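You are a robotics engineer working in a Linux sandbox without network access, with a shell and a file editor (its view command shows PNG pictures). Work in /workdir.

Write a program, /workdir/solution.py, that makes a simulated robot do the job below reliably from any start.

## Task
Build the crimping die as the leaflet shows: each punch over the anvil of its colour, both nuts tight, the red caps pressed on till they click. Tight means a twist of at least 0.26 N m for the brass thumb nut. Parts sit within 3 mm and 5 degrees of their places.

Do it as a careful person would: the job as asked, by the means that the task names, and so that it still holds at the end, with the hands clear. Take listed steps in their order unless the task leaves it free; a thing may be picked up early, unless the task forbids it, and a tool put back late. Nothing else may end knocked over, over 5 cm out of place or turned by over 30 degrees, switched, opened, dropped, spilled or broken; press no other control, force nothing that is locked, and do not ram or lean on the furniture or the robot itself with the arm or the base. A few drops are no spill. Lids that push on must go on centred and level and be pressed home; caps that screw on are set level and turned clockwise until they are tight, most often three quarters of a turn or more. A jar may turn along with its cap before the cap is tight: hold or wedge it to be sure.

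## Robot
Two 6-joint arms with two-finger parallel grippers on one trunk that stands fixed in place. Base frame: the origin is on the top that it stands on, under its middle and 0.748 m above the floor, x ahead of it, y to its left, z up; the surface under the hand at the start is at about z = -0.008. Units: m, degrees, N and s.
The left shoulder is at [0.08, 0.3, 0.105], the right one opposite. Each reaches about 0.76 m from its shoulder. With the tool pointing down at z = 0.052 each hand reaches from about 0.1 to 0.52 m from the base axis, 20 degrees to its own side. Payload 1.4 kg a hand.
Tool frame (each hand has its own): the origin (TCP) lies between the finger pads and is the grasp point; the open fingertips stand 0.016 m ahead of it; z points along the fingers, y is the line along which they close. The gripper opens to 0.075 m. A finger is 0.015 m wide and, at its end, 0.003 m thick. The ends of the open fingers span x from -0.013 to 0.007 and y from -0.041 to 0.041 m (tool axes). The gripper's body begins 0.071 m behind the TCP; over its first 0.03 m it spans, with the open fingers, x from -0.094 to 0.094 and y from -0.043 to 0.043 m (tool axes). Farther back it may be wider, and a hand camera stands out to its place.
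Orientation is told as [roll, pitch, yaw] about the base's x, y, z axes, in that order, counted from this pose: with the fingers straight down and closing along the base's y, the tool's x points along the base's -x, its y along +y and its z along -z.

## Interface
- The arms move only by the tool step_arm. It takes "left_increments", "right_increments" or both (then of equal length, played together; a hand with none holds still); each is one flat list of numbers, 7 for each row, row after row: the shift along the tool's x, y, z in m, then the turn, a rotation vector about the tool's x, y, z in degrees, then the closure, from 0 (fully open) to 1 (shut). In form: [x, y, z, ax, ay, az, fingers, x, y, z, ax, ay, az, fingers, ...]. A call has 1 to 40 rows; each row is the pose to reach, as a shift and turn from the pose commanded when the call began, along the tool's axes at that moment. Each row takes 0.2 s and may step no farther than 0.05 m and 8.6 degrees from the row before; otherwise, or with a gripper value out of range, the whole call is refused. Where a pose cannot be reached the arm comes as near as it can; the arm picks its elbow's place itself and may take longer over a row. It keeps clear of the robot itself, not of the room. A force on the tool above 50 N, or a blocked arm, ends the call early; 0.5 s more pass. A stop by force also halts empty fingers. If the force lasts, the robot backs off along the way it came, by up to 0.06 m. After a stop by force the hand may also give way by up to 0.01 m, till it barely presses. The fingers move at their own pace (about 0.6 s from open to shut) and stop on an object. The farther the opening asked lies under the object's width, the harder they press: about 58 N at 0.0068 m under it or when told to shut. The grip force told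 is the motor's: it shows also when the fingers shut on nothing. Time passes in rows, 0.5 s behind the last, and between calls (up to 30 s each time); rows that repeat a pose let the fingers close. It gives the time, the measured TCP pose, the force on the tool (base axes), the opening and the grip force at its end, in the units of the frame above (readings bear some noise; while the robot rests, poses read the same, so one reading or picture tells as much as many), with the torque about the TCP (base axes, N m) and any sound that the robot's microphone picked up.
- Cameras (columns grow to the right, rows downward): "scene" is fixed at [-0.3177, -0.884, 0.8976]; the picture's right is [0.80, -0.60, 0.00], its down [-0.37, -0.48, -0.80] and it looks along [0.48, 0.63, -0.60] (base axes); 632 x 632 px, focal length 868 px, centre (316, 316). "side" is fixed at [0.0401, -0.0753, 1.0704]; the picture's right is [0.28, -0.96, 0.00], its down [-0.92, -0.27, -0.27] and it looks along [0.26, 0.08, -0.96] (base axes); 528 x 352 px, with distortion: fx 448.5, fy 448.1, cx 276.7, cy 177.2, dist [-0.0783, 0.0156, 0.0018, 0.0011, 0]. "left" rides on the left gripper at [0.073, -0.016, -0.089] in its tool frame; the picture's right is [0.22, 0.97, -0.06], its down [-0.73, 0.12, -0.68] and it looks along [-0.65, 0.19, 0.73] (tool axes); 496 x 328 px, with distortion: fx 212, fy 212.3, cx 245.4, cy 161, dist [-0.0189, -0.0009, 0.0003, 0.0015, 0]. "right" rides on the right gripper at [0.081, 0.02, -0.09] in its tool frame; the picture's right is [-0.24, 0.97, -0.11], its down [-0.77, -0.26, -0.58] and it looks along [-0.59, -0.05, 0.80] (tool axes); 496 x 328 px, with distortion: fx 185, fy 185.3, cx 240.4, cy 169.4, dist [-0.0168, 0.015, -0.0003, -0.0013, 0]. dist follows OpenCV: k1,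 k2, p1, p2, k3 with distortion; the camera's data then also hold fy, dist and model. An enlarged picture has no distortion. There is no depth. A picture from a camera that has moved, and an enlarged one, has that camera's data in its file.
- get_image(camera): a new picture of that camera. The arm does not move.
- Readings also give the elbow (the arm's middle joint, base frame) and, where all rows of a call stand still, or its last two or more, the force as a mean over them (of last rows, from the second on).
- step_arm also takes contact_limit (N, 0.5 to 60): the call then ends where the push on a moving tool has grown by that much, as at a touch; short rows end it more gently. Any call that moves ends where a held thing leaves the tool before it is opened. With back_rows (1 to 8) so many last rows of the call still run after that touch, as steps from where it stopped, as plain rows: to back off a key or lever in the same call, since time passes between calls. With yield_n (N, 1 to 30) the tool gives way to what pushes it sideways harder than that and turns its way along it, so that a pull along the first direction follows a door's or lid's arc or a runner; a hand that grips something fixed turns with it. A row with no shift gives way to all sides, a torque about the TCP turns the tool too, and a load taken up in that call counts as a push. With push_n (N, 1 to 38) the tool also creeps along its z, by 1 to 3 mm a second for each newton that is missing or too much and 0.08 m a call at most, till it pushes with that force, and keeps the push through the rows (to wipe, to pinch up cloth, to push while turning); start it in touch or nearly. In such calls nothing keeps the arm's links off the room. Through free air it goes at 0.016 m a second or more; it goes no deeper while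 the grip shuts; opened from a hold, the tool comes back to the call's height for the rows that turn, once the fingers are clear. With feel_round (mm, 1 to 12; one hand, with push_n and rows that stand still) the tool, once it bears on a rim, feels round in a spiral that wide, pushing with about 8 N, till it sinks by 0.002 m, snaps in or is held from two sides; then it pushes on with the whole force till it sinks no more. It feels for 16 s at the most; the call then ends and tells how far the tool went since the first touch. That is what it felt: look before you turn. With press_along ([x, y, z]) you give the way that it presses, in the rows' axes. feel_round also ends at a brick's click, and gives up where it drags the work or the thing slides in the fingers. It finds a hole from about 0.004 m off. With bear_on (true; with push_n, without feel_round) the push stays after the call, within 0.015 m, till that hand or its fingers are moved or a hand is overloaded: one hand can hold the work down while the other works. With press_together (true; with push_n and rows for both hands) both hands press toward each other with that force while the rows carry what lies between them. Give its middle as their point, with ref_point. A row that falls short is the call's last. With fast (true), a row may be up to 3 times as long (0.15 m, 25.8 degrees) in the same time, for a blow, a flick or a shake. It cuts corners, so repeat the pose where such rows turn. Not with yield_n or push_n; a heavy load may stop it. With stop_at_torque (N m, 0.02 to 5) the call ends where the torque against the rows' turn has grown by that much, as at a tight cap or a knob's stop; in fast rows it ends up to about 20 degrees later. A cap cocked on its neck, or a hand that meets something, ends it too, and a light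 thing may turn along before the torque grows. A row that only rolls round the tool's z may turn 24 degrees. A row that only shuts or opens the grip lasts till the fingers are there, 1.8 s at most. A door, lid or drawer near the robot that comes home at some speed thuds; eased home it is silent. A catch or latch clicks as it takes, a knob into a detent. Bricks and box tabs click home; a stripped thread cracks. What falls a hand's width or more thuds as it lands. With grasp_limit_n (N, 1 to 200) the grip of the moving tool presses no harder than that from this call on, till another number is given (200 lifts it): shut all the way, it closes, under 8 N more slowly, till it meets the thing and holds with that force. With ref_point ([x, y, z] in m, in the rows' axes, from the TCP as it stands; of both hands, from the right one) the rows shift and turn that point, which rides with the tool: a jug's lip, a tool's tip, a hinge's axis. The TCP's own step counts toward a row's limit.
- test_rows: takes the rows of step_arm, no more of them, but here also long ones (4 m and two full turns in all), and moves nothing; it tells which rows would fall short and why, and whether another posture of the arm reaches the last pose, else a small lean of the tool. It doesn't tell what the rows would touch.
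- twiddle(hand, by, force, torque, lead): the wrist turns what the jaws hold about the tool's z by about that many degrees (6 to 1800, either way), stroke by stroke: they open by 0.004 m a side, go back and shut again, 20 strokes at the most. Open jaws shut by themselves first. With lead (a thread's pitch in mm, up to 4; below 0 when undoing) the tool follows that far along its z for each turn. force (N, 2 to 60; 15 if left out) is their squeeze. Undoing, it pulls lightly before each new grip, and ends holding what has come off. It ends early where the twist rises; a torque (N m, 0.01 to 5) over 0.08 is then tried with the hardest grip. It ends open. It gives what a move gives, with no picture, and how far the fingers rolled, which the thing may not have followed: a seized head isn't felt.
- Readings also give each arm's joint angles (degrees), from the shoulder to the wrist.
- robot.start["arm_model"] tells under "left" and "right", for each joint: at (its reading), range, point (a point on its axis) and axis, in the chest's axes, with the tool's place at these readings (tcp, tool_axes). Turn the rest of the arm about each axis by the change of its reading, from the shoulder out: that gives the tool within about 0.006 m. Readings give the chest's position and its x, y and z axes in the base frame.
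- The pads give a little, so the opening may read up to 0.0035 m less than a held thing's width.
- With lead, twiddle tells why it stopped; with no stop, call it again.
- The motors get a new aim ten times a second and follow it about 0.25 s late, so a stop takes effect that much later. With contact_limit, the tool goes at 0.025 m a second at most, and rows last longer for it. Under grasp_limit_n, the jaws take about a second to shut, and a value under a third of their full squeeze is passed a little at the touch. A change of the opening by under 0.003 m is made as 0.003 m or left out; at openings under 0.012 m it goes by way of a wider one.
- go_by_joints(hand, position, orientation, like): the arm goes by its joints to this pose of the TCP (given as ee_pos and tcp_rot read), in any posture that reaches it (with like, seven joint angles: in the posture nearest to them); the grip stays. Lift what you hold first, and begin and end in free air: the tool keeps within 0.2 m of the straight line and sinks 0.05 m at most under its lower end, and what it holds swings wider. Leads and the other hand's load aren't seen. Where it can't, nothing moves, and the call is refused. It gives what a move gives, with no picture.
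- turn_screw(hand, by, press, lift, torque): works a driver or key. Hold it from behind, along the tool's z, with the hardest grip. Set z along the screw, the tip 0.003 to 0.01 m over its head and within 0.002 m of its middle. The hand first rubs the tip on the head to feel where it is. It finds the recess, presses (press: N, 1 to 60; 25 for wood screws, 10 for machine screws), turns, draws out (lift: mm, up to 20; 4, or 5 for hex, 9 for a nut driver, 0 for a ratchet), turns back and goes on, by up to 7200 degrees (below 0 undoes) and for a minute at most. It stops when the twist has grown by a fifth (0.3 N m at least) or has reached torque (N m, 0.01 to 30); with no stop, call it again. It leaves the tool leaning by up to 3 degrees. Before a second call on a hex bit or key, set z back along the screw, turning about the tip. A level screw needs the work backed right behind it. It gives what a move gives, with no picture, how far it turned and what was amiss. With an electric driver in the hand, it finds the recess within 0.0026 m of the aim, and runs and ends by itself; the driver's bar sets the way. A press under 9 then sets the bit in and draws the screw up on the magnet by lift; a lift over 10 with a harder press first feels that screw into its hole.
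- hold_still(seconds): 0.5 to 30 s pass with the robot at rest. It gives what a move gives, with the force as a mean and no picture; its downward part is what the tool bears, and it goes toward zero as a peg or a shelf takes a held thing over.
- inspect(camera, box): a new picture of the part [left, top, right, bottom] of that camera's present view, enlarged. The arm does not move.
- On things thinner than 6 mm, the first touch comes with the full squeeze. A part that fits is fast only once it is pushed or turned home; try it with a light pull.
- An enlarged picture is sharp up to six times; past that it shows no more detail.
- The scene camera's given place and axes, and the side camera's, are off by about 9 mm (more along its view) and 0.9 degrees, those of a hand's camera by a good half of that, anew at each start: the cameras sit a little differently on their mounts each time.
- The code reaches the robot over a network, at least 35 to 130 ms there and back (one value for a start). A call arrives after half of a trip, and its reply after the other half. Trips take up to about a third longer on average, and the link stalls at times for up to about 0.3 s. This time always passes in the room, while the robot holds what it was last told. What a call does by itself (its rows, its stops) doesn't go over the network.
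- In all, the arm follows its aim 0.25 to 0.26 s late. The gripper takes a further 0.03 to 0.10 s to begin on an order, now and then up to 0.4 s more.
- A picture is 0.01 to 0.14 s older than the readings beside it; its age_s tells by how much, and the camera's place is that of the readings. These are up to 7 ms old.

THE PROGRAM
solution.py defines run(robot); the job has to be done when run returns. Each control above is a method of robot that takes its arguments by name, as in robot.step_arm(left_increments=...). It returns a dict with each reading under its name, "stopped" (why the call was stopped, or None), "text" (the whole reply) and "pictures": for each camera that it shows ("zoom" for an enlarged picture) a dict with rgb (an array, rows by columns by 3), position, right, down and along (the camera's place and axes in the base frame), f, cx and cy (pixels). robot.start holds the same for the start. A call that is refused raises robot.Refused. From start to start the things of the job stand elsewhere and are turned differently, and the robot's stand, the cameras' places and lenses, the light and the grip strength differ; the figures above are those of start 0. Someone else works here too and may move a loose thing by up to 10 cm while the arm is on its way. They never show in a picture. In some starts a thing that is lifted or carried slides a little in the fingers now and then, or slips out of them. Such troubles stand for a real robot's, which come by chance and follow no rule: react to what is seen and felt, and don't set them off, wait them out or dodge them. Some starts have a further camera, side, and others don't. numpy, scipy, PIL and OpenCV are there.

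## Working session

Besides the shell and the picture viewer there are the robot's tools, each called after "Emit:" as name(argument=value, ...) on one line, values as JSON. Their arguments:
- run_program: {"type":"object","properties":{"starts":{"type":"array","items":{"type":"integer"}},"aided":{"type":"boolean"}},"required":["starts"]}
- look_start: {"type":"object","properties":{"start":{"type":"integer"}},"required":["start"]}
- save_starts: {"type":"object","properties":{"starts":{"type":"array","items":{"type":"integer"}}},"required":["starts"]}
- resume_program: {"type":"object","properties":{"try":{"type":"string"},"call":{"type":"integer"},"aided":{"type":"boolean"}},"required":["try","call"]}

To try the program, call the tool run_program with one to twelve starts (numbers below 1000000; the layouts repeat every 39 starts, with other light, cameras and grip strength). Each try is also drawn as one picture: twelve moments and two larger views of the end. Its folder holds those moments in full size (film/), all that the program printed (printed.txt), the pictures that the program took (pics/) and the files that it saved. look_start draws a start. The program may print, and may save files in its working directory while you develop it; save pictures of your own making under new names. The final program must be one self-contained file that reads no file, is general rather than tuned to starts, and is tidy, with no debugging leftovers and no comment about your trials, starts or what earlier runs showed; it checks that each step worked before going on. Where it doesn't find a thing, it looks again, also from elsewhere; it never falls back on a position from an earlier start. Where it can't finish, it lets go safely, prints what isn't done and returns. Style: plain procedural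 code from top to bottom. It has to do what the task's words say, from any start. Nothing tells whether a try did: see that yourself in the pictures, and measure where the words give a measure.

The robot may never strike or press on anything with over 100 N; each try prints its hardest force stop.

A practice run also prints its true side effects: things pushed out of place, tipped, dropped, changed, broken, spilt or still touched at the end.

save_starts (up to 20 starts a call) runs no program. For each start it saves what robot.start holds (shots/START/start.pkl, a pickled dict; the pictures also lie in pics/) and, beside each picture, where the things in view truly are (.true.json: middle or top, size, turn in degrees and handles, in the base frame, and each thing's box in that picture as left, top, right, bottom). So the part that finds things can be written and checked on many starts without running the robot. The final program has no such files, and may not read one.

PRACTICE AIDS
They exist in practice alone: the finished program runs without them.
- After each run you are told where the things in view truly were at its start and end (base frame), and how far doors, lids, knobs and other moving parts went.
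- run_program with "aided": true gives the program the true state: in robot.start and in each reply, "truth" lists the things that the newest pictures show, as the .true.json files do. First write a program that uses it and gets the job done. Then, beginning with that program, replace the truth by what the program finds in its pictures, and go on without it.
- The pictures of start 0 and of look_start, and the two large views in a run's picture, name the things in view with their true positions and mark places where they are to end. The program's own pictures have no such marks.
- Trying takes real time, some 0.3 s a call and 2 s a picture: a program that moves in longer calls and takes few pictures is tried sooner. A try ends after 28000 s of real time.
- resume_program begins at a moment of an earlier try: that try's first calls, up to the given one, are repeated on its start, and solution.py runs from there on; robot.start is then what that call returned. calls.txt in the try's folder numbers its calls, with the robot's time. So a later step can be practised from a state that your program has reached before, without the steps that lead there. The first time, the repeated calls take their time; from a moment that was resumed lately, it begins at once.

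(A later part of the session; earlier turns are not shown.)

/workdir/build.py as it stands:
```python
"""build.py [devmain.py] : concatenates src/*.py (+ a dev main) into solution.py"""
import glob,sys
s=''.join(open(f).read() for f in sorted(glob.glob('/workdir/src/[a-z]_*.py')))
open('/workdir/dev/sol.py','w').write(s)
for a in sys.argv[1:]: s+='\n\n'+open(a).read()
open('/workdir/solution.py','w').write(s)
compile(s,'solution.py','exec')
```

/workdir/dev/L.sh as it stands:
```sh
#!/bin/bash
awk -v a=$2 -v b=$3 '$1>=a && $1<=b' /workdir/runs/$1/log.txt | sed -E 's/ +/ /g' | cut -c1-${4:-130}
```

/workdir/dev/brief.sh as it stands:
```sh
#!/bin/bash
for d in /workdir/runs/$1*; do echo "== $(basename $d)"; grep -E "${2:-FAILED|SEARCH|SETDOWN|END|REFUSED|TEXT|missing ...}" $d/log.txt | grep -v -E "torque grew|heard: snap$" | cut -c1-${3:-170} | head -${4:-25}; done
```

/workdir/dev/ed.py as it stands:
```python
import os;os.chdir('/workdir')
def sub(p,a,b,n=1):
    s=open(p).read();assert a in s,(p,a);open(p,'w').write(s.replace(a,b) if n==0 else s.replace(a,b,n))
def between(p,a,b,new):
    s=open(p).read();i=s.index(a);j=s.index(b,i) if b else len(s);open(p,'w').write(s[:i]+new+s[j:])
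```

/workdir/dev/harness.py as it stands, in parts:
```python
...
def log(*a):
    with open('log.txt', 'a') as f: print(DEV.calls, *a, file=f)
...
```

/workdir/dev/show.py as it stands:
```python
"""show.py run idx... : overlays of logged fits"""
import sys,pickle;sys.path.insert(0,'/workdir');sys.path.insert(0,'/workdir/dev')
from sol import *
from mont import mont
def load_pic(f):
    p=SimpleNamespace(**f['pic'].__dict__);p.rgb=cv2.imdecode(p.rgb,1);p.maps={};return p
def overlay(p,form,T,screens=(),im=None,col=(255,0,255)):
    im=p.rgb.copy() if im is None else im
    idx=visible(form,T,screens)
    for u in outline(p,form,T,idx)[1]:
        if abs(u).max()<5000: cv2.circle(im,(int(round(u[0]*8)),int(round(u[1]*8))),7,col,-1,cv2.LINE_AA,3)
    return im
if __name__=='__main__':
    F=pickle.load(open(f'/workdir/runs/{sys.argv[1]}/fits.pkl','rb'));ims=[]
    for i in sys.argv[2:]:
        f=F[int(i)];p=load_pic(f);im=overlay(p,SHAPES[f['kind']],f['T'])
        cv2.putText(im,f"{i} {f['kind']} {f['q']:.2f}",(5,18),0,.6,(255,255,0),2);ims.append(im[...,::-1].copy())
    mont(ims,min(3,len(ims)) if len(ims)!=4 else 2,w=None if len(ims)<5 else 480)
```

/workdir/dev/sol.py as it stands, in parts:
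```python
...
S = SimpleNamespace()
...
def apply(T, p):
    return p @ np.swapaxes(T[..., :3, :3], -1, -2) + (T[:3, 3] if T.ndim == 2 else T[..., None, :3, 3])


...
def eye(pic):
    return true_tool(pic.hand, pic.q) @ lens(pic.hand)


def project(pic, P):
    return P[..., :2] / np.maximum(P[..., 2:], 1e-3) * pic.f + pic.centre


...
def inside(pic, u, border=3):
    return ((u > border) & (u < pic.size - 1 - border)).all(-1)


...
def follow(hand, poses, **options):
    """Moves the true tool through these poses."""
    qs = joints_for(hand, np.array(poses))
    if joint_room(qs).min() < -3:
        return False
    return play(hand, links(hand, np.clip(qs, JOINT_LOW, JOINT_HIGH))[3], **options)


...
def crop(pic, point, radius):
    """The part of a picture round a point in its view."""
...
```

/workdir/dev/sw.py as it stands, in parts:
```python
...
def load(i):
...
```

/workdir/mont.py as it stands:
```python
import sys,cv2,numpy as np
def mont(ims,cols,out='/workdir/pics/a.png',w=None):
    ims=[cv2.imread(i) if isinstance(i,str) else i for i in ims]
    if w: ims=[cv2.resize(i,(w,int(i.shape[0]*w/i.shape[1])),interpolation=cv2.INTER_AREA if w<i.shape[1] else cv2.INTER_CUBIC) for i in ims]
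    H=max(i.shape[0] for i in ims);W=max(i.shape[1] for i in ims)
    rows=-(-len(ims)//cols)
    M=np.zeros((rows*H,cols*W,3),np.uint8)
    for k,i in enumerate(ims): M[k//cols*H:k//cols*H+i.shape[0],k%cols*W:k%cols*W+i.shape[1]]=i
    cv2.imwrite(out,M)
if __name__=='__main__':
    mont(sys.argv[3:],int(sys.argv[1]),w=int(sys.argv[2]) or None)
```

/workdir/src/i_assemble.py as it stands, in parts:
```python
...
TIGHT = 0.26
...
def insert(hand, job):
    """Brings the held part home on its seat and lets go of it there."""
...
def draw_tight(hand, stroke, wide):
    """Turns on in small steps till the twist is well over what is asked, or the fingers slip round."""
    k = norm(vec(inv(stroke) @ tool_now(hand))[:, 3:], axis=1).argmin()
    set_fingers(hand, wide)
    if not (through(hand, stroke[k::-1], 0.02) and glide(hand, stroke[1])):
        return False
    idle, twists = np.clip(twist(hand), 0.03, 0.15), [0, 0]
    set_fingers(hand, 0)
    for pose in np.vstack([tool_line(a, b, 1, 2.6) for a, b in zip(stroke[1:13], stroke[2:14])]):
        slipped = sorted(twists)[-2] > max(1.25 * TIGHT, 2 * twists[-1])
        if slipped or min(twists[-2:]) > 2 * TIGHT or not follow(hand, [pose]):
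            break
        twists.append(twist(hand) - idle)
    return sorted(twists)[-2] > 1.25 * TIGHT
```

```bash
cd /workdir && dev/L.sh 056_start58 606 890 110 | grep -v "twist 0\.[01]\|twist -0" | head -70; echo; dev/L.sh 056_start57 355 400 100
```

```text
606 fit#111 shoe q 0.97 shown 0.14 [ 0.22 0.19 -0.5 -0.03 -0.08 -0. ]
606 plate q 0.88 [ 0.12 0.35 -0.28 -0.66 0.02 0.01]
607 fit#112 plate q 0.76 shown 0.09 [-0.07 0.11 0.01 -0.23 -0. 0. ]
608 at [ 0.02 -0.47 10.78] lag -1.6 [0.5, 2.0, 0.7] 0.0231
609 at [-0.88 1.17 12.91] lag -0.2 [0.6, 1.7, -0.4] 0.0231
610 at [-0.09 -0.13 5.7 ] lag 1.7 [1.4, 4.0, 2.9] 0.0231
611 at [-0.36 -1.6 5.17] lag 1.1 [1.9, 1.2, 1.7] 0.0231
614 fit#113 nut q 0.62 shown 1.00 [-0.55 -1.85 0.46 -0.91 0.13 -0.23]
617 fit#114 shoe q 0.92 shown 0.41 [-0.88 -0.17 0.18 0.02 0.1 0.04]
618 fit#115 shoe q 0.91 shown 0.42 [ 0.01 0.01 -0.35 0.02 0.02 0.01]
618 plate q 0.91 [ 0.14 0.03 -0.45 0.85 0.01 -0.43]
619 fit#116 plate q 0.88 shown 0.04 [ 0.07 0.09 -0.01 0.02 -0. -0. ]
667 TEXT step_arm stopped in row 4 (right hand): the torque grew by the amount asked; the commanded pose is no
668 FAILED follow
668 DRAW right 33 lean 0
674 twist 0.30 0.35 0.0226
675 twist 0.31 0.27 0.0226
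676 twist 0.35 0.26 0.0226
677 twist 0.37 0.31 0.0226
678 twist 0.50 0.41 0.0226
679 twist 0.51 0.44 0.0226
680 twist 0.44 0.47 0.0226
681 twist 0.53 0.67 0.0226
682 twist 0.66 0.47 0.0226
683 twist 0.56 0.50 0.0226
684 twist 0.46 0.38 0.0226
685 twist 0.61 0.41 0.0226
686 twist 0.69 0.61 0.0226
689 CHECKPOINT before nut
689 JOB nut(394,-299,120) right cost 1.5 width 23.3 lean 0 [ -2. 28. 96. 57. -1. -15.]
692 fit#117 nut q 0.73 shown 1.00 [ 1.21 -0.17 0.25 0.01 0.08 -0.75]
694 fit#118 nut q 0.60 shown 1.00 [ 0.21 -0.01 0.11 0.03 0.01 -0.11]
700 fit#119 nut held q 0.61 shown 0.70 [ 0.15 0.86 0.04 0.56 -0.16 -0.02]
701 width 0.0231 49.8
703 fit#120 shoe q 0.19 shown 0.39 [-2.38 0.1 0.71 0.04 0.06 -0.34]
703 FAILED sight_die
703 SEARCH die
738 die shoe(197,-93,-102)
740 fit#121 shoe q 0.84 shown 0.34 [-0.24 -0.43 0.55 0.19 0.02 0.25]
741 fit#122 nut held q 0.65 shown 0.70 [ 0.11 -0.06 0.09 0.16 -0.04 -0. ]
742 at [-0.56 -0.16 19.11] lag -0.7 [-1.8, -3.8, -2.9] 0.0231
743 fit#123 nut held q 0.62 shown 0.70 [ 0.11 0.03 0.03 0.21 -0.01 -0.01]
744 fit#124 shoe q 0.84 shown 0.35 [ 0.81 -0.41 0.33 0.13 -0.09 -0. ]
744 plate q 0.88 [-0.47 0.08 -0.37 -0.67 0.01 -0.47]
745 fit#125 plate q 0.71 shown 0.14 [-0.04 -0.04 -0.04 -0.33 0.01 -0.04]
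746 at [-0.74 -0.52 11.93] lag -0.5 [0.7, -0.1, 0.1] 0.0231
747 at [-0.37 0.26 12.25] lag -0.1 [1.7, 0.9, 0.1] 0.0231
748 at [0.16 0.59 4.94] lag 1.4 [1.1, 0.7, 2.3] 0.0231
749 at [-0.42 -0.76 4.85] lag 1.3 [0.9, -0.7, 1.2] 0.0231
752 fit#126 nut q 0.64 shown 1.00 [ 0.16 0.03 -0.29 -0.15 0.59 0.8 ]
755 fit#127 shoe q 0.92 shown 0.45 [-0.92 0.38 -0.54 -0.13 0.11 -0.19]
756 fit#128 shoe q 0.93 shown 0.46 [-0.01 0.02 -0.27 0.02 0.02 0.01]
756 plate q 0.96 [-0.5 0.07 -0.36 1.22 0.01 -0.36]
757 fit#129 plate q 0.98 shown 0.03 [ 0.13 0.02 -0. 0.01 0.01 -0. ]
805 TEXT step_arm stopped in row 3 (right hand): the torque grew by the amount asked; the commanded pose is no
806 FAILED follow
806 DRAW right 33 lean 0
812 twist 0.30 0.20 0.0231
813 twist 0.41 0.26 0.0231
814 twist 0.37 0.35 0.0231
815 twist 0.40 0.32 0.0231
816 twist 0.47 0.42 0.0231
817 twist 0.61 0.50 0.0231
818 twist 0.58 0.50 0.0231
819 twist 0.60 0.45 0.0231
820 twist 0.60 0.59 0.0231
821 twist 0.60 0.72 0.0231
822 twist 0.73 0.61 0.0231
823 twist 0.63 0.44 0.0231
828 fit#130 shoe q 0.38 shown 0.40 [-0.99 1.99 0.08 -0.05 -0.26 -0.4 ]

357 fit#35 collar q 0.84 shown 0.53 [ 0.73 -0.62 -1.24 0.31 -0.21 -0.1 ]
357 CHECKPOINT before collar
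357 JOB collar(577,214,18) left cost 12.5 width 24.8 lean 43 [ -2. 40. 81. 29. -35. -47.]
359 fit#36 collar q 0.75 shown 1.01 [ 0.38 -0.59 -0.21 0.02 0.13 -4.41]
361 fit#37 collar q 0.51 shown 1.00 [-0.89 -3.9 1.24 -0.69 -0. 0.94]
367 fit#38 collar held q 0.70 shown 0.81 [-0.01 -2.59 0.16 -1.36 0.3 0.02]
368 width 0.0236 56.1
370 fit#39 shoe q 0.88 shown 0.25 [ 0.5 0.17 -0.28 0.2 -0.22 -0.12]
371 fit#40 collar held q 0.66 shown 0.81 [ 0.04 -0.2 -0.01 -1.27 0.18 0.06]
372 at [ 1.15 -0.27 88.99] lag 0.7 [0.4, 0.0, 0.0] 0.0236
373 fit#41 collar held q 0.67 shown 0.81 [ 0.04 -0.25 -0.02 -1.26 0.06 0.05]
374 fit#42 shoe q 0.88 shown 0.25 [-0.42 -0.05 -0.11 0.26 -0.07 0. ]
375 fit#43 shoe q 0.89 shown 0.08 [-0.05 -0.08 0.05 -0.01 -0. 0. ]
376 at [-1.54 0.56 77.52] lag -2.0 [0.7, -0.9, 0.4] 0.0236
377 at [-0.53 -0.02 81.17] lag -0.4 [0.3, 0.1, -0.3] 0.0236
378 at [ 1.92 -0.05 77.2 ] lag 4.5 [1.5, -1.0, 1.4] 0.0236
379 at [ 2.58 0.23 77.26] lag 4.5 [0.7, -1.3, 2.1] 0.0236
380 at [ 1.41 0.09 77.16] lag 4.4 [0.5, -1.0, 3.0] 0.0236
381 at [-3.93 0.06 75.75] lag 3.0 [-0.4, -0.8, 5.0] 0.0236
382 at [ 0.04 0.53 76.9 ] lag 4.2 [0.6, -0.5, 1.1] 0.0236
383 at [-2.95 -0. 76.74] lag 4.0 [-0.5, -0.3, 1.9] 0.0236
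384 at [ 1.79 -0.69 76.99] lag 4.2 [-0.1, -0.3, 1.1] 0.0236
385 at [ 1.83 0.04 76.88] lag 4.1 [-0.3, 0.3, 2.0] 0.0236
386 at [-3.69 -1.06 75.45] lag 2.7 [-0.6, 0.5, 2.8] 0.0236
387 at [ 3.03 0.08 76.76] lag 4.0 [-0.5, -0.1, 4.0] 0.0236
388 at [ 0.3 0.91 76.48] lag 3.7 [1.2, -1.1, 3.1] 0.0236
389 at [-3.46 -1.52 75.68] lag 3.0 [-1.5, 0.8, 4.8] 0.0236
390 at [ 1.73 1.1 76.78] lag 4.0 [-1.1, 0.2, 1.9] 0.0236
391 at [-2.89 -0.56 76.16] lag 3.5 [-0.8, -0.7, 4.4] 0.0236
392 at [ 2.27 0.64 76.88] lag 4.1 [1.0, -1.9, 0.6] 0.0236
393 at [ 1.01 1.02 76.68] lag 3.9 [1.3, -0.5, 1.7] 0.0236
393 FAILED enter
394 at [ 1.14 1.11 76.86] lag 0.2 [-1.1, 1.3, -1.3] 0.0236
397 fit#44 shoe q 0.86 shown 0.26 [ 0.04 -0.44 -0.14 0.09 -0. -0. ]
398 fit#45 collar held q 0.71 shown 0.81 [ 0.06 -1.06 0.48 -2.32 0.35 0.06]
399 at [-2.17 0.53 85.89] lag -2.4 [-0.4, -0.7, -0.4] 0.0236
400 fit#46 collar held q 0.64 shown 0.81 [-0.26 -1.03 -0.06 -3.11 0.42 -0.06]
```

```bash
cd /workdir && grep -n "^STIFFNESS" src/*.py; cat > dev/tw.py <<'E'
import sys,glob,re,os
for d in sorted(sum([glob.glob(f'/workdir/runs/{a}*') for a in sys.argv[1:]],[])):
    if not os.path.exists(d+'/log.txt'): continue
    cur=None
    for l in open(d+'/log.txt'):
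        if ' DRAW ' in l: cur=[];head=l.split()[2:]
        elif cur is not None and ' twist ' in l: cur.append(int(round(100*float(l.split()[2]))))
        elif cur is not None and 'FAILED' not in l and 'TEXT' not in l: print(d.split('_')[-1][5:],head[0][0]+head[-1],*cur);cur=None
E
python3 dev/tw.py 055 056
```

```text
src/a_geometry.py:93:STIFFNESS = np.array([80, 80, 80, 10, 10, 10.0])
39 r7 7 24 29 32 33 44 45 54 57 61 64
39 r0 -3 22 28 30 36 41 47 51 54 61 63
39 r7 6 27 58 71 76
44 l0 1 17 22 27 42 36 41 50 54 61 61
44 l0 1 24 30 43 40 46 54 50 61 64
44 l0 6 29 59 62
45 l0 4 20 29 33 34 37 41 53 55 60 60
45 l0 2 19 26 32 33 33 36 37 45 47 49 52 56 60
45 l0 -6 19 30 31 42 48 62 55
49 l0 5 27 36 44 40 42 46 49 56 65 70
49 r7 1 26 28 41 47 42 53 59 61
49 l0 1 24 58 77
51 l0 -1 18 26 32 40 36 39 49 51 52 59 64
51 r0 2 21 33 39 44 42 49 51 54 61 64
51 l0 2 33 60 66
52 r0 7 12 18 28 24 24 29 38 43 37 43 47 49 50 52 51 45 41 34 27
52 r0 0 15 18 19 24 27 32 32 38 45 45 49 48 59 50 45 38 31 30 30 25
52 r0 4 25 46 50 43 38 29 24
53 l0 0 20 32 32 30 35 39 36 33 29 20 20 28 37 50 48 51 55 62
56 r0 3 31 29 36 42 46 50 61 63
56 r0 5 26 37 41 48 55 61 61
56 r0 5 38 56 60 71
47 r0 1 19 31 30 32 43 47 42 33 24 32 36 47 53 56 55 61 65
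47 r14 5 26 36 40 35 47 47 52 57 63
47 r0 3 23 35 39 48 46 50 57 61
53 l0 3 23 33 31 40 38 49 49 35 31 21
53 l0 0 23 32 34 45 43 50 49 53 61 61
53 l0 1 27 37 43 49 48 56 61
54 r0 1 19 33 38 42 43 43 48 45 50 41 42 29 29 27 39 48 60 59
54 l7 5 22 32 32 25 26 31 34 37 44 53 55 54 57 63
54 r0 3 18 23 32 40 54 57 59
57 l0 3 21 31 25 36 39 41 47 43 45 48 50 52 45 49 43 30 24
57 l0 -5 16 19 31 35 36 35 42 48 39 50 52 56 52 47 38 36 25
57 l0 0 21 43 41 33 29 16
58 r0 5 30 31 35 37 50 51 44 53 66 56 46 61 69
58 r0 9 30 41 37 40 47 61 58 60 60 60 73 63
58 r0 3 30 56 49 56 63
59 l14 1 22 23 31 35 35 43 44 49 51 51 49 47 40 39 35 23
59 r7 1 22 35 37 40 36 27 27 33 38 46 42 50 56 57
59 l14 4 18 29 34 50 56 58 60
60 r7 7 24 34 29 32 41 48 47 50 54 60 62
60 r0 4 23 36 38 37 43 44 48 53 58 57
60 r7 3 31 57 62
61 r0 4 19 29 28 38 38 39 43 46 46 53 57 67
61 r0 -4 13 24 29 44 43 42 47 50 60 58
61 r0 -1 31 55 70 61
```

```bash
cd /workdir && python3 - <<'E'
import sys; sys.path.insert(0,'dev')
from ed import *
sub('src/i_assemble.py','''"""Turns on in small steps till the twist is well over what is asked, or the fingers slip round."""''',
'''"""Turns on in small steps till the twist is well over what is asked, or has been over it for so long
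    that the die may be turning along, or the fingers slip round."""''')
sub('src/i_assemble.py','''        if slipped or min(twists[-2:]) > 2 * TIGHT or not follow(hand, [pose]):
''','''        enough = min(twists[-2:]) > 2 * TIGHT or sum(t - TIGHT for t in twists if t > 1.25 * TIGHT) > 3.5 * TIGHT
        if slipped or enough or not follow(hand, [pose]):
''')
E
python3 build.py dev/harness.py
```

```text
(no output)
```

Emit:
run_program(starts=[62,63,65,78,79,80,81,82,83])

```text
start 62: the program ran to its end; ended at 1083 s after 859 calls; force stops 0; side effects: none; picture: runs/057_start62/film.png
truly, at the start (base frame, m): die shoe middle [0.328, -0.111, 0.046], turned 103.0 degrees; black anvil middle [0.361, 0.183, 0.014], turned 164.0 degrees; black punch middle [0.167, -0.351, 0.018], turned 86.0 degrees; gold anvil middle [0.172, 0.13, 0.014], turned 49.0 degrees; gold punch middle [0.422, 0.019, 0.018], turned -95.0 degrees; white terminal guide middle [0.317, -0.309, 0.007], turned -28.0 degrees; stop collar middle [0.238, -0.138, 0.007], turned -46.0 degrees; green die spring middle [0.063, 0.126, 0.015], turned 24.0 degrees; stop collar middle [0.388, -0.563, 0.007], turned 168.0 degrees; green die spring middle [0.216, 0.031, 0.015], turned -33.0 degrees; blue punch plate middle [0.421, -0.123, 0.018], turned -74.0 degrees; clamp bridge middle [0.298, 0.015, 0.012], turned 26.0 degrees; brass thumb nut middle [0.337, -0.4, 0.007], turned -69.0 degrees; red pillar cap middle [0.522, -0.437, 0.005], turned 104.0 degrees; brass thumb nut middle [0.162, 0.032, 0.007], turned 107.0 degrees; red pillar cap middle [0.302, 0.107, 0.005], turned -21.0 degrees
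truly, at the end (base frame, m): die shoe middle [0.328, -0.111, 0.046], turned 103.0 degrees; black anvil middle [0.331, -0.124, 0.025], turned 103.0 degrees; black punch middle [0.33, -0.125, 0.073], turned 103.0 degrees; gold anvil middle [0.325, -0.099, 0.025], turned 103.0 degrees; gold punch middle [0.324, -0.099, 0.073], turned -77.0 degrees; white terminal guide middle [0.359, -0.104, 0.026], turned 104.0 degrees; stop collar middle [0.343, -0.174, 0.026], turned -70.0 degrees; green die spring middle [0.313, -0.048, 0.051], turned 106.0 degrees; stop collar middle [0.312, -0.048, 0.026], turned -147.0 degrees; green die spring middle [0.343, -0.174, 0.051], turned -64.0 degrees; blue punch plate middle [0.328, -0.111, 0.087], turned -77.0 degrees; clamp bridge middle [0.328, -0.111, 0.095], turned 102.0 degrees; brass thumb nut middle [0.32, -0.078, 0.108], turned 13.0 degrees; red pillar cap middle [0.313, -0.048, 0.093], turned 115.0 degrees; brass thumb nut middle [0.335, -0.145, 0.108], turned 60.0 degrees; red pillar cap middle [0.343, -0.174, 0.093], turned 104.0 degrees
The die is built.

start 63: the program ran to its end; ended at 1088 s after 852 calls; force stops 0; side effects: none; picture: runs/057_start63/film.png
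truly, at the start (base frame, m): die shoe middle [0.205, -0.024, 0.048], turned -23.0 degrees; black anvil middle [0.338, 0.435, 0.015], turned 140.0 degrees; black punch middle [0.277, -0.133, 0.019], turned 173.0 degrees; gold anvil middle [0.278, 0.072, 0.015], turned 49.0 degrees; gold punch middle [0.393, -0.267, 0.019], turned 22.0 degrees; white terminal guide middle [0.244, 0.262, 0.008], turned 144.0 degrees; stop collar middle [0.257, -0.182, 0.008], turned 26.0 degrees; green die spring middle [0.303, 0.161, 0.016], turned -62.0 degrees; stop collar middle [0.373, 0.548, 0.008], turned 7.0 degrees; green die spring middle [0.2, 0.483, 0.016], turned -111.0 degrees; blue punch plate middle [0.411, 0.153, 0.02], turned 65.0 degrees; clamp bridge middle [0.492, 0.117, 0.013], turned -82.0 degrees; brass thumb nut middle [0.385, -0.141, 0.008], turned 39.0 degrees; red pillar cap middle [0.295, -0.249, 0.006], turned -16.0 degrees; brass thumb nut middle [0.41, 0.455, 0.008], turned -98.0 degrees; red pillar cap middle [0.492, 0.007, 0.006], turned -174.0 degrees
truly, at the end (base frame, m): die shoe middle [0.205, -0.024, 0.048], turned -23.0 degrees; black anvil middle [0.193, -0.019, 0.027], turned -23.0 degrees; black punch middle [0.193, -0.018, 0.075], turned -23.0 degrees; gold anvil middle [0.217, -0.029, 0.027], turned 157.0 degrees; gold punch middle [0.218, -0.029, 0.075], turned 156.0 degrees; white terminal guide middle [0.192, -0.054, 0.028], turned -22.0 degrees; stop collar middle [0.265, -0.05, 0.028], turned 3.0 degrees; green die spring middle [0.266, -0.049, 0.053], turned -93.0 degrees; stop collar middle [0.145, 0.001, 0.028], turned -94.0 degrees; green die spring middle [0.144, 0.002, 0.053], turned 107.0 degrees; blue punch plate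 middle [0.205, -0.024, 0.089], turned -24.0 degrees; clamp bridge middle [0.206, -0.023, 0.098], turned -24.0 degrees; brass thumb nut middle [0.237, -0.038, 0.11], turned 15.0 degrees; red pillar cap middle [0.145, 0.002, 0.095], turned 120.0 degrees; brass thumb nut middle [0.174, -0.01, 0.11], turned 126.0 degrees; red pillar cap middle [0.265, -0.05, 0.095], turned -160.0 degrees
The die is built.

start 65: the program ran to its end; ended at 1176 s after 901 calls; force stops 0; side effects: none; picture: runs/057_start65/film.png
truly, at the start (base frame, m): die shoe middle [0.15, 0.153, 0.043], turned -133.0 degrees; black anvil middle [0.217, -0.036, 0.011], turned 52.0 degrees; black punch middle [0.497, -0.159, 0.015], turned 4.0 degrees; gold anvil middle [0.264, 0.293, 0.011], turned 132.0 degrees; gold punch middle [0.264, -0.067, 0.015], turned -127.0 degrees; white terminal guide middle [0.135, 0.439, 0.004], turned -174.0 degrees; stop collar middle [0.378, 0.434, 0.004], turned -9.0 degrees; green die spring middle [0.325, 0.288, 0.012], turned 126.0 degrees; stop collar middle [0.376, 0.52, 0.004], turned -36.0 degrees; green die spring middle [0.282, 0.416, 0.012], turned 123.0 degrees; blue punch plate middle [0.415, 0.144, 0.015], turned -61.0 degrees; clamp bridge middle [0.305, 0.019, 0.009], turned 17.0 degrees; brass thumb nut middle [0.193, -0.12, 0.004], turned -57.0 degrees; red pillar cap middle [0.319, 0.099, 0.002], turned 125.0 degrees; brass thumb nut middle [0.265, -0.145, 0.004], turned -40.0 degrees; red pillar cap middle [0.17, -0.233, 0.002], turned -28.0 degrees
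truly, at the end (base frame, m): die shoe middle [0.151, 0.155, 0.043], turned -137.0 degrees; black anvil middle [0.161, 0.164, 0.022], turned 43.0 degrees; gold anvil middle [0.141, 0.146, 0.022], turned 43.0 degrees; gold punch middle [0.141, 0.146, 0.069], turned -136.0 degrees; white terminal guide middle [0.128, 0.178, 0.023], turned 44.0 degrees; stop collar middle [0.104, 0.111, 0.023], turned -91.0 degrees; green die spring middle [0.104, 0.111, 0.047], turned 74.0 degrees; stop collar middle [0.197, 0.199, 0.023], turned -100.0 degrees; green die spring middle [0.198, 0.199, 0.047], turned 59.0 degrees; blue punch plate middle [0.151, 0.155, 0.083], turned -137.0 degrees; clamp bridge middle [0.151, 0.155, 0.091], turned -136.0 degrees; brass thumb nut middle [0.176, 0.178, 0.103], turned -81.0 degrees; red pillar cap middle [0.197, 0.199, 0.089], turned -148.0 degrees; brass thumb nut middle [0.126, 0.132, 0.103], turned -46.0 degrees; red pillar cap middle [0.104, 0.111, 0.089], turned 32.0 degrees
The die is built.

start 78: the program ran to its end; ended at 1144 s after 882 calls; force stops 0; side effects: none; picture: runs/057_start78/film.png
truly, at the start (base frame, m): die shoe middle [0.282, -0.013, 0.043], turned -95.0 degrees; black anvil middle [0.314, 0.403, 0.008], turned -134.0 degrees; black punch middle [0.437, -0.226, 0.013], turned 137.0 degrees; gold anvil middle [0.374, 0.22, 0.008], turned -53.0 degrees; gold punch middle [0.535, -0.215, 0.013], turned -7.0 degrees; white terminal guide middle [0.308, 0.192, 0.001], turned -68.0 degrees; stop collar middle [0.141, 0.14, 0.001], turned 162.0 degrees; green die spring middle [0.238, 0.181, 0.009], turned 164.0 degrees; stop collar middle [0.177, 0.069, 0.001], turned -36.0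 degrees; green die spring middle [0.27, 0.114, 0.009], turned 8.0 degrees; blue punch plate middle [0.383, -0.074, 0.013], turned 84.0 degrees; clamp bridge middle [0.371, -0.415, 0.006], turned -62.0 degrees; brass thumb nut middle [0.321, 0.114, 0.001], turned -58.0 degrees; red pillar cap middle [0.144, -0.069, -0.001], turned 71.0 degrees; red pillar cap middle [0.259, -0.137, -0.001], turned 137.0 degrees; wooden punch block middle [0.373, -0.223, 0.035], turned 85.0 degrees
truly, at the end (base frame, m): die shoe middle [0.282, -0.013, 0.043], turned -95.0 degrees; black anvil middle [0.284, 0.001, 0.02], turned 84.0 degrees; gold anvil middle [0.281, -0.027, 0.02], turned -95.0 degrees; white terminal guide middle [0.248, -0.01, 0.022], turned -96.0 degrees; stop collar middle [0.276, -0.083, 0.022], turned -94.0 degrees; green die spring middle [0.289, 0.057, 0.048], turned 142.0 degrees; stop collar middle [0.289, 0.056, 0.022], turned 64.0 degrees; green die spring middle [0.276, -0.083, 0.048], turned -15.0 degrees; blue punch plate middle [0.282, -0.013, 0.087], turned 84.0 degrees; clamp bridge middle [0.282, -0.013, 0.096], turned 84.0 degrees; brass thumb nut middle [0.279, -0.05, 0.11], turned -114.0 degrees; red pillar cap middle [0.289, 0.056, 0.093], turned 69.0 degrees; brass thumb nut middle [0.286, 0.023, 0.11], turned 83.0 degrees; red pillar cap middle [0.276, -0.082, 0.093], turned 127.0 degrees; wooden punch block middle [0.373, -0.223, 0.035], turned 85.0 degrees
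The die is built.

start 79: the program ran to its end; ended at 1156 s after 881 calls; force stops 0; side effects: none; picture: runs/057_start79/film.png
truly, at the start (base frame, m): die shoe middle [0.149, 0.11, 0.04], turned 175.0 degrees; black anvil middle [0.384, 0.182, 0.008], turned -22.0 degrees; black punch middle [0.298, -0.089, 0.012], turned 85.0 degrees; gold anvil middle [0.38, 0.32, 0.008], turned 135.0 degrees; gold punch middle [0.468, -0.019, 0.012], turned -158.0 degrees; white terminal guide middle [0.153, 0.463, 0.001], turned 13.0 degrees; stop collar middle [0.041, -0.102, 0.001], turned -3.0 degrees; green die spring middle [0.274, 0.356, 0.009], turned -45.0 degrees; stop collar middle [0.337, 0.093, 0.001], turned 33.0 degrees; green die spring middle [0.468, 0.36, 0.009], turned -30.0 degrees; blue punch plate middle [0.233, -0.064, 0.013], turned 99.0 degrees; clamp bridge middle [0.216, -0.266, 0.006], turned 143.0 degrees; brass thumb nut middle [0.405, 0.294, 0.001], turned -59.0 degrees; red pillar cap middle [0.466, -0.139, 0.0], turned 119.0 degrees; brass thumb nut middle [0.373, 0.022, 0.001], turned -16.0 degrees; red pillar cap middle [0.445, -0.295, 0.0], turned -8.0 degrees
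truly, at the end (base frame, m): die shoe middle [0.149, 0.11, 0.04], turned 175.0 degrees; black anvil middle [0.162, 0.11, 0.019], turned 175.0 degrees; black punch middle [0.162, 0.109, 0.067], turned 174.0 degrees; gold anvil middle [0.135, 0.111, 0.019], turned 175.0 degrees; gold punch middle [0.135, 0.112, 0.067], turned 174.0 degrees; white terminal guide middle [0.152, 0.142, 0.02], turned -5.0 degrees; stop collar middle [0.084, 0.116, 0.02], turned -83.0 degrees; green die spring middle [0.214, 0.104, 0.045], turned -125.0 degrees; stop collar middle [0.213, 0.104, 0.02], turned 18.0 degrees; green die spring middle [0.084, 0.117, 0.045], turned -54.0 degrees; blue punch plate middle [0.149, 0.11, 0.081], turned 174.0 degrees; clamp bridge middle [0.149, 0.11, 0.09], turned -6.0 degrees; brass thumb nut middle [0.183, 0.107, 0.102], turned -19.0 degrees; red pillar cap middle [0.213, 0.104, 0.087], turned 112.0 degrees; brass thumb nut middle [0.115, 0.114, 0.102], turned 20.0 degrees; red pillar cap middle [0.084, 0.116, 0.087], turned 148.0 degrees
The die is built.

start 80: the program ran to its end; ended at 1132 s after 884 calls; force stops 0; side effects: none; picture: runs/057_start80/film.png
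truly, at the start (base frame, m): die shoe middle [0.3, 0.069, 0.045], turned -89.0 degrees; black anvil middle [0.382, 0.086, 0.013], turned -54.0 degrees; black punch middle [0.39, 0.171, 0.017], turned -66.0 degrees; gold anvil middle [0.308, 0.31, 0.013], turned -63.0 degrees; gold punch middle [0.303, -0.183, 0.017], turned 114.0 degrees; white terminal guide middle [0.429, 0.146, 0.006], turned 92.0 degrees; stop collar middle [0.22, 0.101, 0.006], turned -74.0 degrees; green die spring middle [0.507, 0.45, 0.014], turned 77.0 degrees; stop collar middle [0.152, 0.328, 0.006], turned -122.0 degrees; green die spring middle [0.228, 0.235, 0.014], turned -170.0 degrees; blue punch plate middle [0.473, 0.329, 0.018], turned 112.0 degrees; clamp bridge middle [0.114, 0.067, 0.011], turned -63.0 degrees; brass thumb nut middle [0.245, -0.135, 0.006], turned 170.0 degrees; red pillar cap middle [0.336, 0.393, 0.004], turned 5.0 degrees; brass thumb nut middle [0.207, -0.245, 0.006], turned 75.0 degrees; red pillar cap middle [0.131, -0.114, 0.004], turned 29.0 degrees
truly, at the end (base frame, m): die shoe middle [0.301, 0.069, 0.045], turned -89.0 degrees; black anvil middle [0.301, 0.083, 0.024], turned -89.0 degrees; black punch middle [0.301, 0.082, 0.072], turned -90.0 degrees; gold anvil middle [0.301, 0.055, 0.024], turned -89.0 degrees; gold punch middle [0.301, 0.056, 0.072], turned 90.0 degrees; white terminal guide middle [0.268, 0.069, 0.025], turned 91.0 degrees; stop collar middle [0.3, 0.134, 0.025], turned -12.0 degrees; green die spring middle [0.301, 0.004, 0.05], turned 20.0 degrees; stop collar middle [0.301, 0.004, 0.025], turned -115.0 degrees; green die spring middle [0.299, 0.134, 0.05], turned 147.0 degrees; blue punch plate middle [0.301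, 0.069, 0.086], turned 90.0 degrees; clamp bridge middle [0.301, 0.069, 0.094], turned -89.0 degrees; brass thumb nut middle [0.3, 0.103, 0.107], turned 7.0 degrees; red pillar cap middle [0.3, 0.134, 0.092], turned 65.0 degrees; brass thumb nut middle [0.301, 0.035, 0.107], turned 29.0 degrees; red pillar cap middle [0.301, 0.005, 0.092], turned 39.0 degrees
The die is built.

start 81: the program ran to its end; ended at 1417 s after 1351 calls; force stops 0; side effects: none; picture: runs/057_start81/film.png
truly, at the start (base frame, m): die shoe middle [0.224, -0.073, 0.045], turned -148.0 degrees; black anvil middle [0.317, 0.291, 0.013], turned 56.0 degrees; black punch middle [0.405, 0.014, 0.017], turned -73.0 degrees; gold anvil middle [0.353, 0.074, 0.013], turned 50.0 degrees; gold punch middle [0.273, -0.271, 0.017], turned -174.0 degrees; white terminal guide middle [0.258, 0.423, 0.006], turned -139.0 degrees; stop collar middle [0.302, 0.192, 0.006], turned 169.0 degrees; green die spring middle [0.308, 0.062, 0.014], turned -85.0 degrees; stop collar middle [0.371, 0.297, 0.006], turned 172.0 degrees; green die spring middle [0.475, 0.408, 0.014], turned -33.0 degrees; blue punch plate middle [0.463, 0.09, 0.018], turned 89.0 degrees; clamp bridge middle [0.432, -0.396, 0.011], turned 119.0 degrees; brass thumb nut middle [0.24, 0.076, 0.006], turned -109.0 degrees; red pillar cap middle [0.524, -0.288, 0.005], turned -72.0 degrees; brass thumb nut middle [0.168, 0.113, 0.006], turned -14.0 degrees; red pillar cap middle [0.151, -0.248, 0.005], turned 141.0 degrees
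truly, at the end (base frame, m): die shoe middle [0.224, -0.073, 0.045], turned -148.0 degrees; black anvil middle [0.235, -0.066, 0.024], turned 32.0 degrees; black punch middle [0.235, -0.066, 0.071], turned 31.0 degrees; gold anvil middle [0.213, -0.079, 0.024], turned 32.0 degrees; gold punch middle [0.213, -0.08, 0.071], turned -149.0 degrees; white terminal guide middle [0.208, -0.047, 0.025], turned 31.0 degrees; stop collar middle [0.17, -0.106, 0.025], turned 122.0 degrees; green die spring middle [0.278, -0.04, 0.049], turned -54.0 degrees; stop collar middle [0.278, -0.04, 0.025], turned 120.0 degrees; green die spring middle [0.17, -0.106, 0.049], turned -124.0 degrees; blue punch plate middle [0.224, -0.073, 0.084], turned 31.0 degrees; clamp bridge middle [0.225, -0.073, 0.093], turned -149.0 degrees; brass thumb nut middle [0.195, -0.09, 0.105], turned 107.0 degrees; red pillar cap middle [0.278, -0.04, 0.09], turned -21.0 degrees; brass thumb nut middle [0.253, -0.056, 0.105], turned 158.0 degrees; red pillar cap middle [0.128, -0.323, 0.005], turned 149.0 degrees
Not done: cap

start 82: the program ran to its end; ended at 1130 s after 903 calls; force stops 0; side effects: none; picture: runs/057_start82/film.png
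truly, at the start (base frame, m): die shoe middle [0.223, 0.025, 0.042], turned -76.0 degrees; black anvil middle [0.162, 0.413, 0.007], turned 60.0 degrees; black punch middle [0.289, -0.187, 0.011], turned -80.0 degrees; gold anvil middle [0.138, -0.063, 0.007], turned -11.0 degrees; gold punch middle [0.323, -0.058, 0.011], turned 40.0 degrees; white terminal guide middle [0.047, -0.153, 0.0], turned 175.0 degrees; stop collar middle [0.111, 0.047, 0.0], turned -165.0 degrees; green die spring middle [0.195, 0.207, 0.008], turned -156.0 degrees; stop collar middle [0.216, -0.337, 0.0], turned -72.0 degrees; green die spring middle [0.351, 0.184, 0.008], turned -45.0 degrees; blue punch plate middle [0.377, 0.009, 0.012], turned -81.0 degrees; clamp bridge middle [0.386, 0.413, 0.005], turned 165.0 degrees; brass thumb nut middle [0.36, -0.292, 0.0], turned -20.0 degrees; red pillar cap middle [0.078, 0.098, -0.002], turned 32.0 degrees; brass thumb nut middle [0.186, -0.183, 0.0], turned 19.0 degrees; red pillar cap middle [0.295, 0.314, -0.002], turned 177.0 degrees
truly, at the end (base frame, m): die shoe middle [0.223, 0.025, 0.042], turned -76.0 degrees; black anvil middle [0.219, 0.039, 0.019], turned 103.0 degrees; black punch middle [0.22, 0.039, 0.071], turned -75.0 degrees; gold anvil middle [0.227, 0.01, 0.019], turned -76.0 degrees; gold punch middle [0.227, 0.011, 0.071], turned 104.0 degrees; white terminal guide middle [0.189, 0.016, 0.02], turned -76.0 degrees; stop collar middle [0.206, 0.092, 0.02], turned -58.0 degrees; green die spring middle [0.24, -0.044, 0.047], turned 152.0 degrees; stop collar middle [0.24, -0.044, 0.02], turned -87.0 degrees; green die spring middle [0.206, 0.093, 0.047], turned -80.0 degrees; blue punch plate middle [0.223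, 0.025, 0.086], turned -76.0 degrees; clamp bridge middle [0.223, 0.025, 0.095], turned 104.0 degrees; brass thumb nut middle [0.214, 0.061, 0.109], turned -52.0 degrees; red pillar cap middle [0.206, 0.093, 0.092], turned 11.0 degrees; brass thumb nut middle [0.232, -0.011, 0.109], turned -24.0 degrees; red pillar cap middle [0.24, -0.043, 0.092], turned 108.0 degrees
The die is built.

start 83: the program ran to its end; ended at 1149 s after 858 calls; force stops 0; side effects: none; picture: runs/057_start83/film.png
truly, at the start (base frame, m): die shoe middle [0.238, 0.134, 0.046], turned 157.0 degrees; black anvil middle [0.387, 0.019, 0.012], turned -56.0 degrees; black punch middle [0.081, 0.04, 0.016], turned 129.0 degrees; gold anvil middle [0.234, 0.285, 0.012], turned 50.0 degrees; gold punch middle [0.42, -0.153, 0.016], turned -24.0 degrees; white terminal guide middle [0.125, 0.423, 0.004], turned -173.0 degrees; stop collar middle [0.453, 0.053, 0.004], turned 29.0 degrees; green die spring middle [0.144, 0.273, 0.013], turned -161.0 degrees; stop collar middle [0.194, -0.251, 0.004], turned 0.0 degrees; green die spring middle [0.229, 0.228, 0.013], turned 64.0 degrees; blue punch plate middle [0.396, 0.332, 0.017], turned 92.0 degrees; clamp bridge middle [0.309, -0.071, 0.01], turned 141.0 degrees; brass thumb nut middle [0.25, -0.162, 0.004], turned 41.0 degrees; red pillar cap middle [0.249, 0.358, 0.002], turned -64.0 degrees; brass thumb nut middle [0.33, 0.588, 0.004], turned 84.0 degrees; red pillar cap middle [0.341, 0.201, 0.002], turned -131.0 degrees
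truly, at the end (base frame, m): die shoe middle [0.238, 0.134, 0.046], turned 157.0 degrees; black anvil middle [0.251, 0.128, 0.024], turned 157.0 degrees; black punch middle [0.251, 0.129, 0.075], turned 156.0 degrees; gold anvil middle [0.226, 0.14, 0.024], turned -24.0 degrees; gold punch middle [0.225, 0.14, 0.075], turned -24.0 degrees; white terminal guide middle [0.253, 0.166, 0.025], turned 157.0 degrees; stop collar middle [0.302, 0.107, 0.025], turned -9.0 degrees; green die spring middle [0.174, 0.162, 0.051], turned -129.0 degrees; stop collar middle [0.174, 0.162, 0.025], turned 112.0 degrees; green die spring middle [0.303, 0.106, 0.051], turned -29.0 degrees; blue punch plate middle [0.238, 0.134, 0.09], turned -24.0 degrees; clamp bridge middle [0.238, 0.135, 0.099], turned 156.0 degrees; brass thumb nut middle [0.205, 0.149, 0.112], turned -56.0 degrees; red pillar cap middle [0.302, 0.107, 0.096], turned -129.0 degrees; brass thumb nut middle [0.272, 0.119, 0.112], turned 163.0 degrees; red pillar cap middle [0.175, 0.161, 0.096], turned -136.0 degrees
The die is built.
```

```bash
cd /workdir; cp -r src dev/src_057; dev/brief.sh 057 "FAILED [^fa]|SEARCH|SETDOWN|END|REFUSED|TEXT step_arm [^s]|left the|thud" 110 12; grep -n "CHECKPOINT" runs/057_start81/log.txt | tail -1; awk '$1>=830' runs/057_start81/log.txt | sed -E 's/ +/ /g' | cut -c1-130 | uniq -c -f1 | head -40
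```

```text
== 057_start62
859 END 15 2363 46 1083
== 057_start63
852 END 15 2274 44 1088
== 057_start65
901 END 15 2771 44 1176
== 057_start78
262   FAILED measure_held
671   FAILED take
672 SEARCH nut(317,109,-37)
882 END 15 2375 58 1144
== 057_start79
558   TEXT step_arm right hand out of reach, approached as far as the arm can: row 5 (row 5: the arm would mee
881 END 15 2671 45 1156
== 057_start80
884 END 15 2145 53 1132
== 057_start81
330   FAILED enter
357   FAILED enter
384   FAILED enter
386   FAILED insert
386 SETDOWN
401 SEARCH guide(160,9,-134)
932   FAILED take
933 SEARCH cap(140,-248,-109)
1351 END 14 2750 70 1417
== 057_start82
303   TEXT step_arm right hand out of reach, approached as far as the arm can: row 3 (row 3: the arm would mee
304   FAILED take
306 SEARCH guide(52,-151,175)
903 END 15 2139 44 1130
== 057_start83
858 END 15 2173 47 1149
408:929 CHECKPOINT before cap
      1 835 twist 0.04 0.06 0.0221
      1 841 twist 0.11 0.06 0.0221
      1 847 twist 0.05 0.09 0.0221
      1 853 twist 0.04 0.05 0.0221
      1 858 TEXT step_arm stopped in row 17 (right hand): the torque grew by the amount asked; the commanded pose is now the measured one
      1 859 FAILED follow
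      1 859 DRAW right 33 lean 0
      1 862 twist 0.05 0.05 0.033
      1 864 twist 0.21 0.22 0.0216
      1 865 twist 0.26 0.23 0.0216
      1 866 twist 0.33 0.26 0.0216
      1 867 twist 0.36 0.38 0.0216
      1 868 twist 0.37 0.46 0.0216
      1 869 twist 0.47 0.36 0.0216
      1 870 twist 0.44 0.34 0.0216
      1 871 twist 0.49 0.44 0.0216
      1 872 twist 0.56 0.49 0.0216
      1 873 twist 0.59 0.50 0.0216
      1 878 fit#142 shoe q 0.77 shown 0.43 [ 0.5 0.72 -0.4 -0.01 -0.22 -0.22]
      1 879 fit#143 shoe q 0.78 shown 0.43 [-0. 0.02 -0.16 0.03 -0.08 0.01]
      1 879 plate q 0.87 [-0.17 -0.03 -0.33 0.5 -0.04 -0.43]
      1 880 fit#144 plate q 0.98 shown 0.07 [-0. 0.01 -0.04 0.62 -0.02 -0.02]
      1 885 TEXT step_arm stopped in row 2 (right hand): the torque grew by the amount asked; the commanded pose is now the measured one
      1 886 FAILED follow
      1 886 DRAW right 33 lean 0
      1 889 twist 0.01 0.09 0.0328
      1 891 twist 0.31 0.28 0.0221
      1 892 twist 0.56 0.51 0.0221
      1 893 twist 0.62 0.55 0.0221
      1 896 CHECKPOINT before cap
      1 899 JOB cap(512,-290,28) right cost 1.6 width 22.3 lean 7 [ 1. 46. 63. 59. -0. -2.]
      1 901 fit#145 cap q 0.83 shown 1.00 [-0.38 4.38 2.07 0.22 -0.05 -2.28]
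      1 903 fit#146 cap q 0.88 shown 1.00 [ 0.92 -1.08 1.98 0.28 -0.03 -0.69]
      1 909 fit#147 cap held q 0.92 shown 0.79 [ 0.14 -1.59 -0.34 -0.03 -0.02 0.05]
      1 910 width 0.0213 59.8
      1 912 fit#148 shoe q 1.00 shown 0.13 [-0.33 -0.41 0.07 0.04 0.1 0.14]
      1 913 fit#149 cap held q 0.94 shown 0.73 [ 0.16 0.08 -0.16 -0.11 -0.04 0.03]
      1 914 at [-0.42 -0.12 18.92] lag -0.5 [0.9, 1.4, 0.5] 0.0213
      1 915 fit#150 cap held q 0.94 shown 0.74 [ 0.16 -0.02 -0. -0.12 -0.04 0.03]
      1 916 fit#151 shoe q 1.00 shown 0.13 [-0.03 0.14 -0. 0.03 0.09 -0.09]
```

```bash
cd /workdir && dev/L.sh 057_start81 927 1400 130; dev/L.sh 057_start81 293 335 100; ls runs/057_start81/wide*; cd dev; cat > wv.py <<'E'
from offl import *
def wide(run,n):
    d=pickle.load(open(f'/workdir/runs/{run}/wide_{n}.pkl','rb'));S.__dict__.update(d['S'])
    return [load_pic(dict(pic=p)) for p in d['pics']]
COL=np.array([[0,140,0],[128,128,128],[255,255,255],[0,220,220],[0,0,220],[220,60,0],[0,255,0],[0,0,0]],np.uint8)
def around(pics,pt,r=0.06,n=6):
    out=[]
    for p in sorted(pics,key=lambda p:norm(eye(p)[:3,3]-pt)):
        P=apply(inv(eye(p)),pt)
        if P[2]>0.05 and inside(p,project(p,P)) and len(out)<n: out.append(crop(p,pt,r))
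    return out
if __name__=='__main__':
    pt=np.array([float(sys.argv[2]),float(sys.argv[3]),10])/1000;ims=[]
    for n in sys.argv[4:]:
        cs=around(wide(sys.argv[1],n),pt);print(n,len(cs));ims+=[cv2.resize(c.rgb[...,::-1],(220,220)) for c in cs]
    mont(ims,6)
E
python3 wv.py 057_start81 117 -323 $(ls ../runs/057_start81/wide* | sed -E 's/.*_([0-9]+).pkl/\1/' | sort -n | tail -3)
```

```text
929 fit#153 cap q 0.87 shown 0.62 [ 0.3 0.04 0.13 -0.06 -0.38 1.61]
929 CHECKPOINT before cap
930 JOB cap(140,-248,85) right cost 3.0 width 22.3 lean 20 [ 7. -8. 144. 58. 9. -24.]
932 fit#154 cap q 0.13 shown 0.89 [-6.05 8.65 0.04 0.02 0.01 0.19]
932 FAILED take
932 width 0.0353 0.1
933 SEARCH cap(140,-248,-109)
954 FOUND [] missing ['cap']
963 FOUND [] missing ['cap']
972 FOUND [] missing ['cap']
1159 FOUND [] missing ['cap']
1347 FOUND [] missing ['cap']
1351 END 14 2750 70 1417
295 fit#18 guide q 0.93 shown 1.00 [-0.08 -0.89 2.32 0.19 -0.29 -0.1 ]
297 fit#19 guide q 0.85 shown 1.00 [ 0.09 0.68 2.62 0.26 -0.25 0.12]
303 fit#20 guide held q 0.75 shown 0.78 [-1.22 -0.16 1.05 0.19 0.04 0.3 ]
304 width 0.012 60.4
307 fit#21 shoe q 0.95 shown 0.58 [ 0.54 -0.07 -0.29 -0.08 -0.2 -0.06]
308 fit#22 guide held q 0.69 shown 0.77 [ 0.1 -0.19 -0.02 0.11 -0.04 0.22]
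309 at [-1.49 0.43 22.14] lag 1.8 [-0.6, 1.2, 0.7] 0.012
310 fit#23 guide held q 0.68 shown 0.77 [-0.22 -0.16 0.12 0.27 0.12 0.27]
311 fit#24 shoe q 0.92 shown 0.49 [-0.08 -0.13 0.1 0.01 -0.13 -0.04]
312 fit#25 shoe q 0.92 shown 0.20 [-0.07 -0.01 -0.01 -0.02 0.01 0.06]
313 at [ 0.55 -0.26 12.71] lag 2.1 [0.0, 0.8, 1.6] 0.012
314 at [-0.04 -0.57 11.83] lag 1.5 [0.7, -1.9, 0.0] 0.012
315 at [0.6 0.41 9.79] lag 7.7 [0.8, -2.6, 5.8] 0.012
316 at [0.47 0.01 9.7 ] lag 7.6 [1.6, -1.9, 6.0] 0.012
317 at [0.55 1.53 9.38] lag 7.2 [1.3, -3.1, 6.6] 0.012
318 at [-0.87 -1.21 9.34] lag 7.2 [1.1, -3.7, 7.5] 0.012
319 at [0.66 0.73 9.59] lag 7.4 [1.2, -2.2, 5.8] 0.012
320 at [-0.17 -1.79 9.64] lag 7.5 [0.8, -2.9, 5.8] 0.012
321 at [0.96 1.68 9.76] lag 7.6 [0.2, -2.1, 4.1] 0.012
322 at [-0.52 -0.04 9.71] lag 7.6 [0.3, -1.3, 5.5] 0.012
323 at [ 0.42 -2.08 9.61] lag 7.5 [1.9, -2.2, 5.1] 0.012
324 at [0.45 1.76 9.48] lag 7.4 [-0.2, -0.4, 4.5] 0.012
325 at [-0.69 -1.14 9.55] lag 7.4 [2.0, -4.2, 6.5] 0.012
326 at [0.78 1.04 9.37] lag 7.2 [2.0, -3.0, 5.2] 0.012
327 at [-0.72 0.65 9.5 ] lag 7.4 [1.2, -2.6, 5.2] 0.012
328 at [-0.36 -1.89 9.34] lag 7.2 [1.8, -4.3, 6.6] 0.012
329 at [0.72 0.32 9.39] lag 7.3 [-0.1, 1.6, 4.3] 0.012
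330 at [-0.92 0.94 9.39] lag 7.3 [0.4, -1.4, 4.4] 0.012
330 FAILED enter
331 at [-1.61 0.16 9.32] lag -0.1 [-0.2, 0.9, 0.4] 0.012
334 fit#26 shoe q 0.94 shown 0.62 [0.16 0.15 0.08 0.02 0.15 0.06]
335 fit#27 guide held q 0.69 shown 0.77 [-0.06 -0.18 0.03 0.14 0.48 0.23]
runs/057_start81/wide_1159.pkl
runs/057_start81/wide_1347.pkl
runs/057_start81/wide_241.pkl
runs/057_start81/wide_422.pkl
runs/057_start81/wide_954.pkl
runs/057_start81/wide_963.pkl
runs/057_start81/wide_972.pkl
972 5
1159 6
1347 5
```

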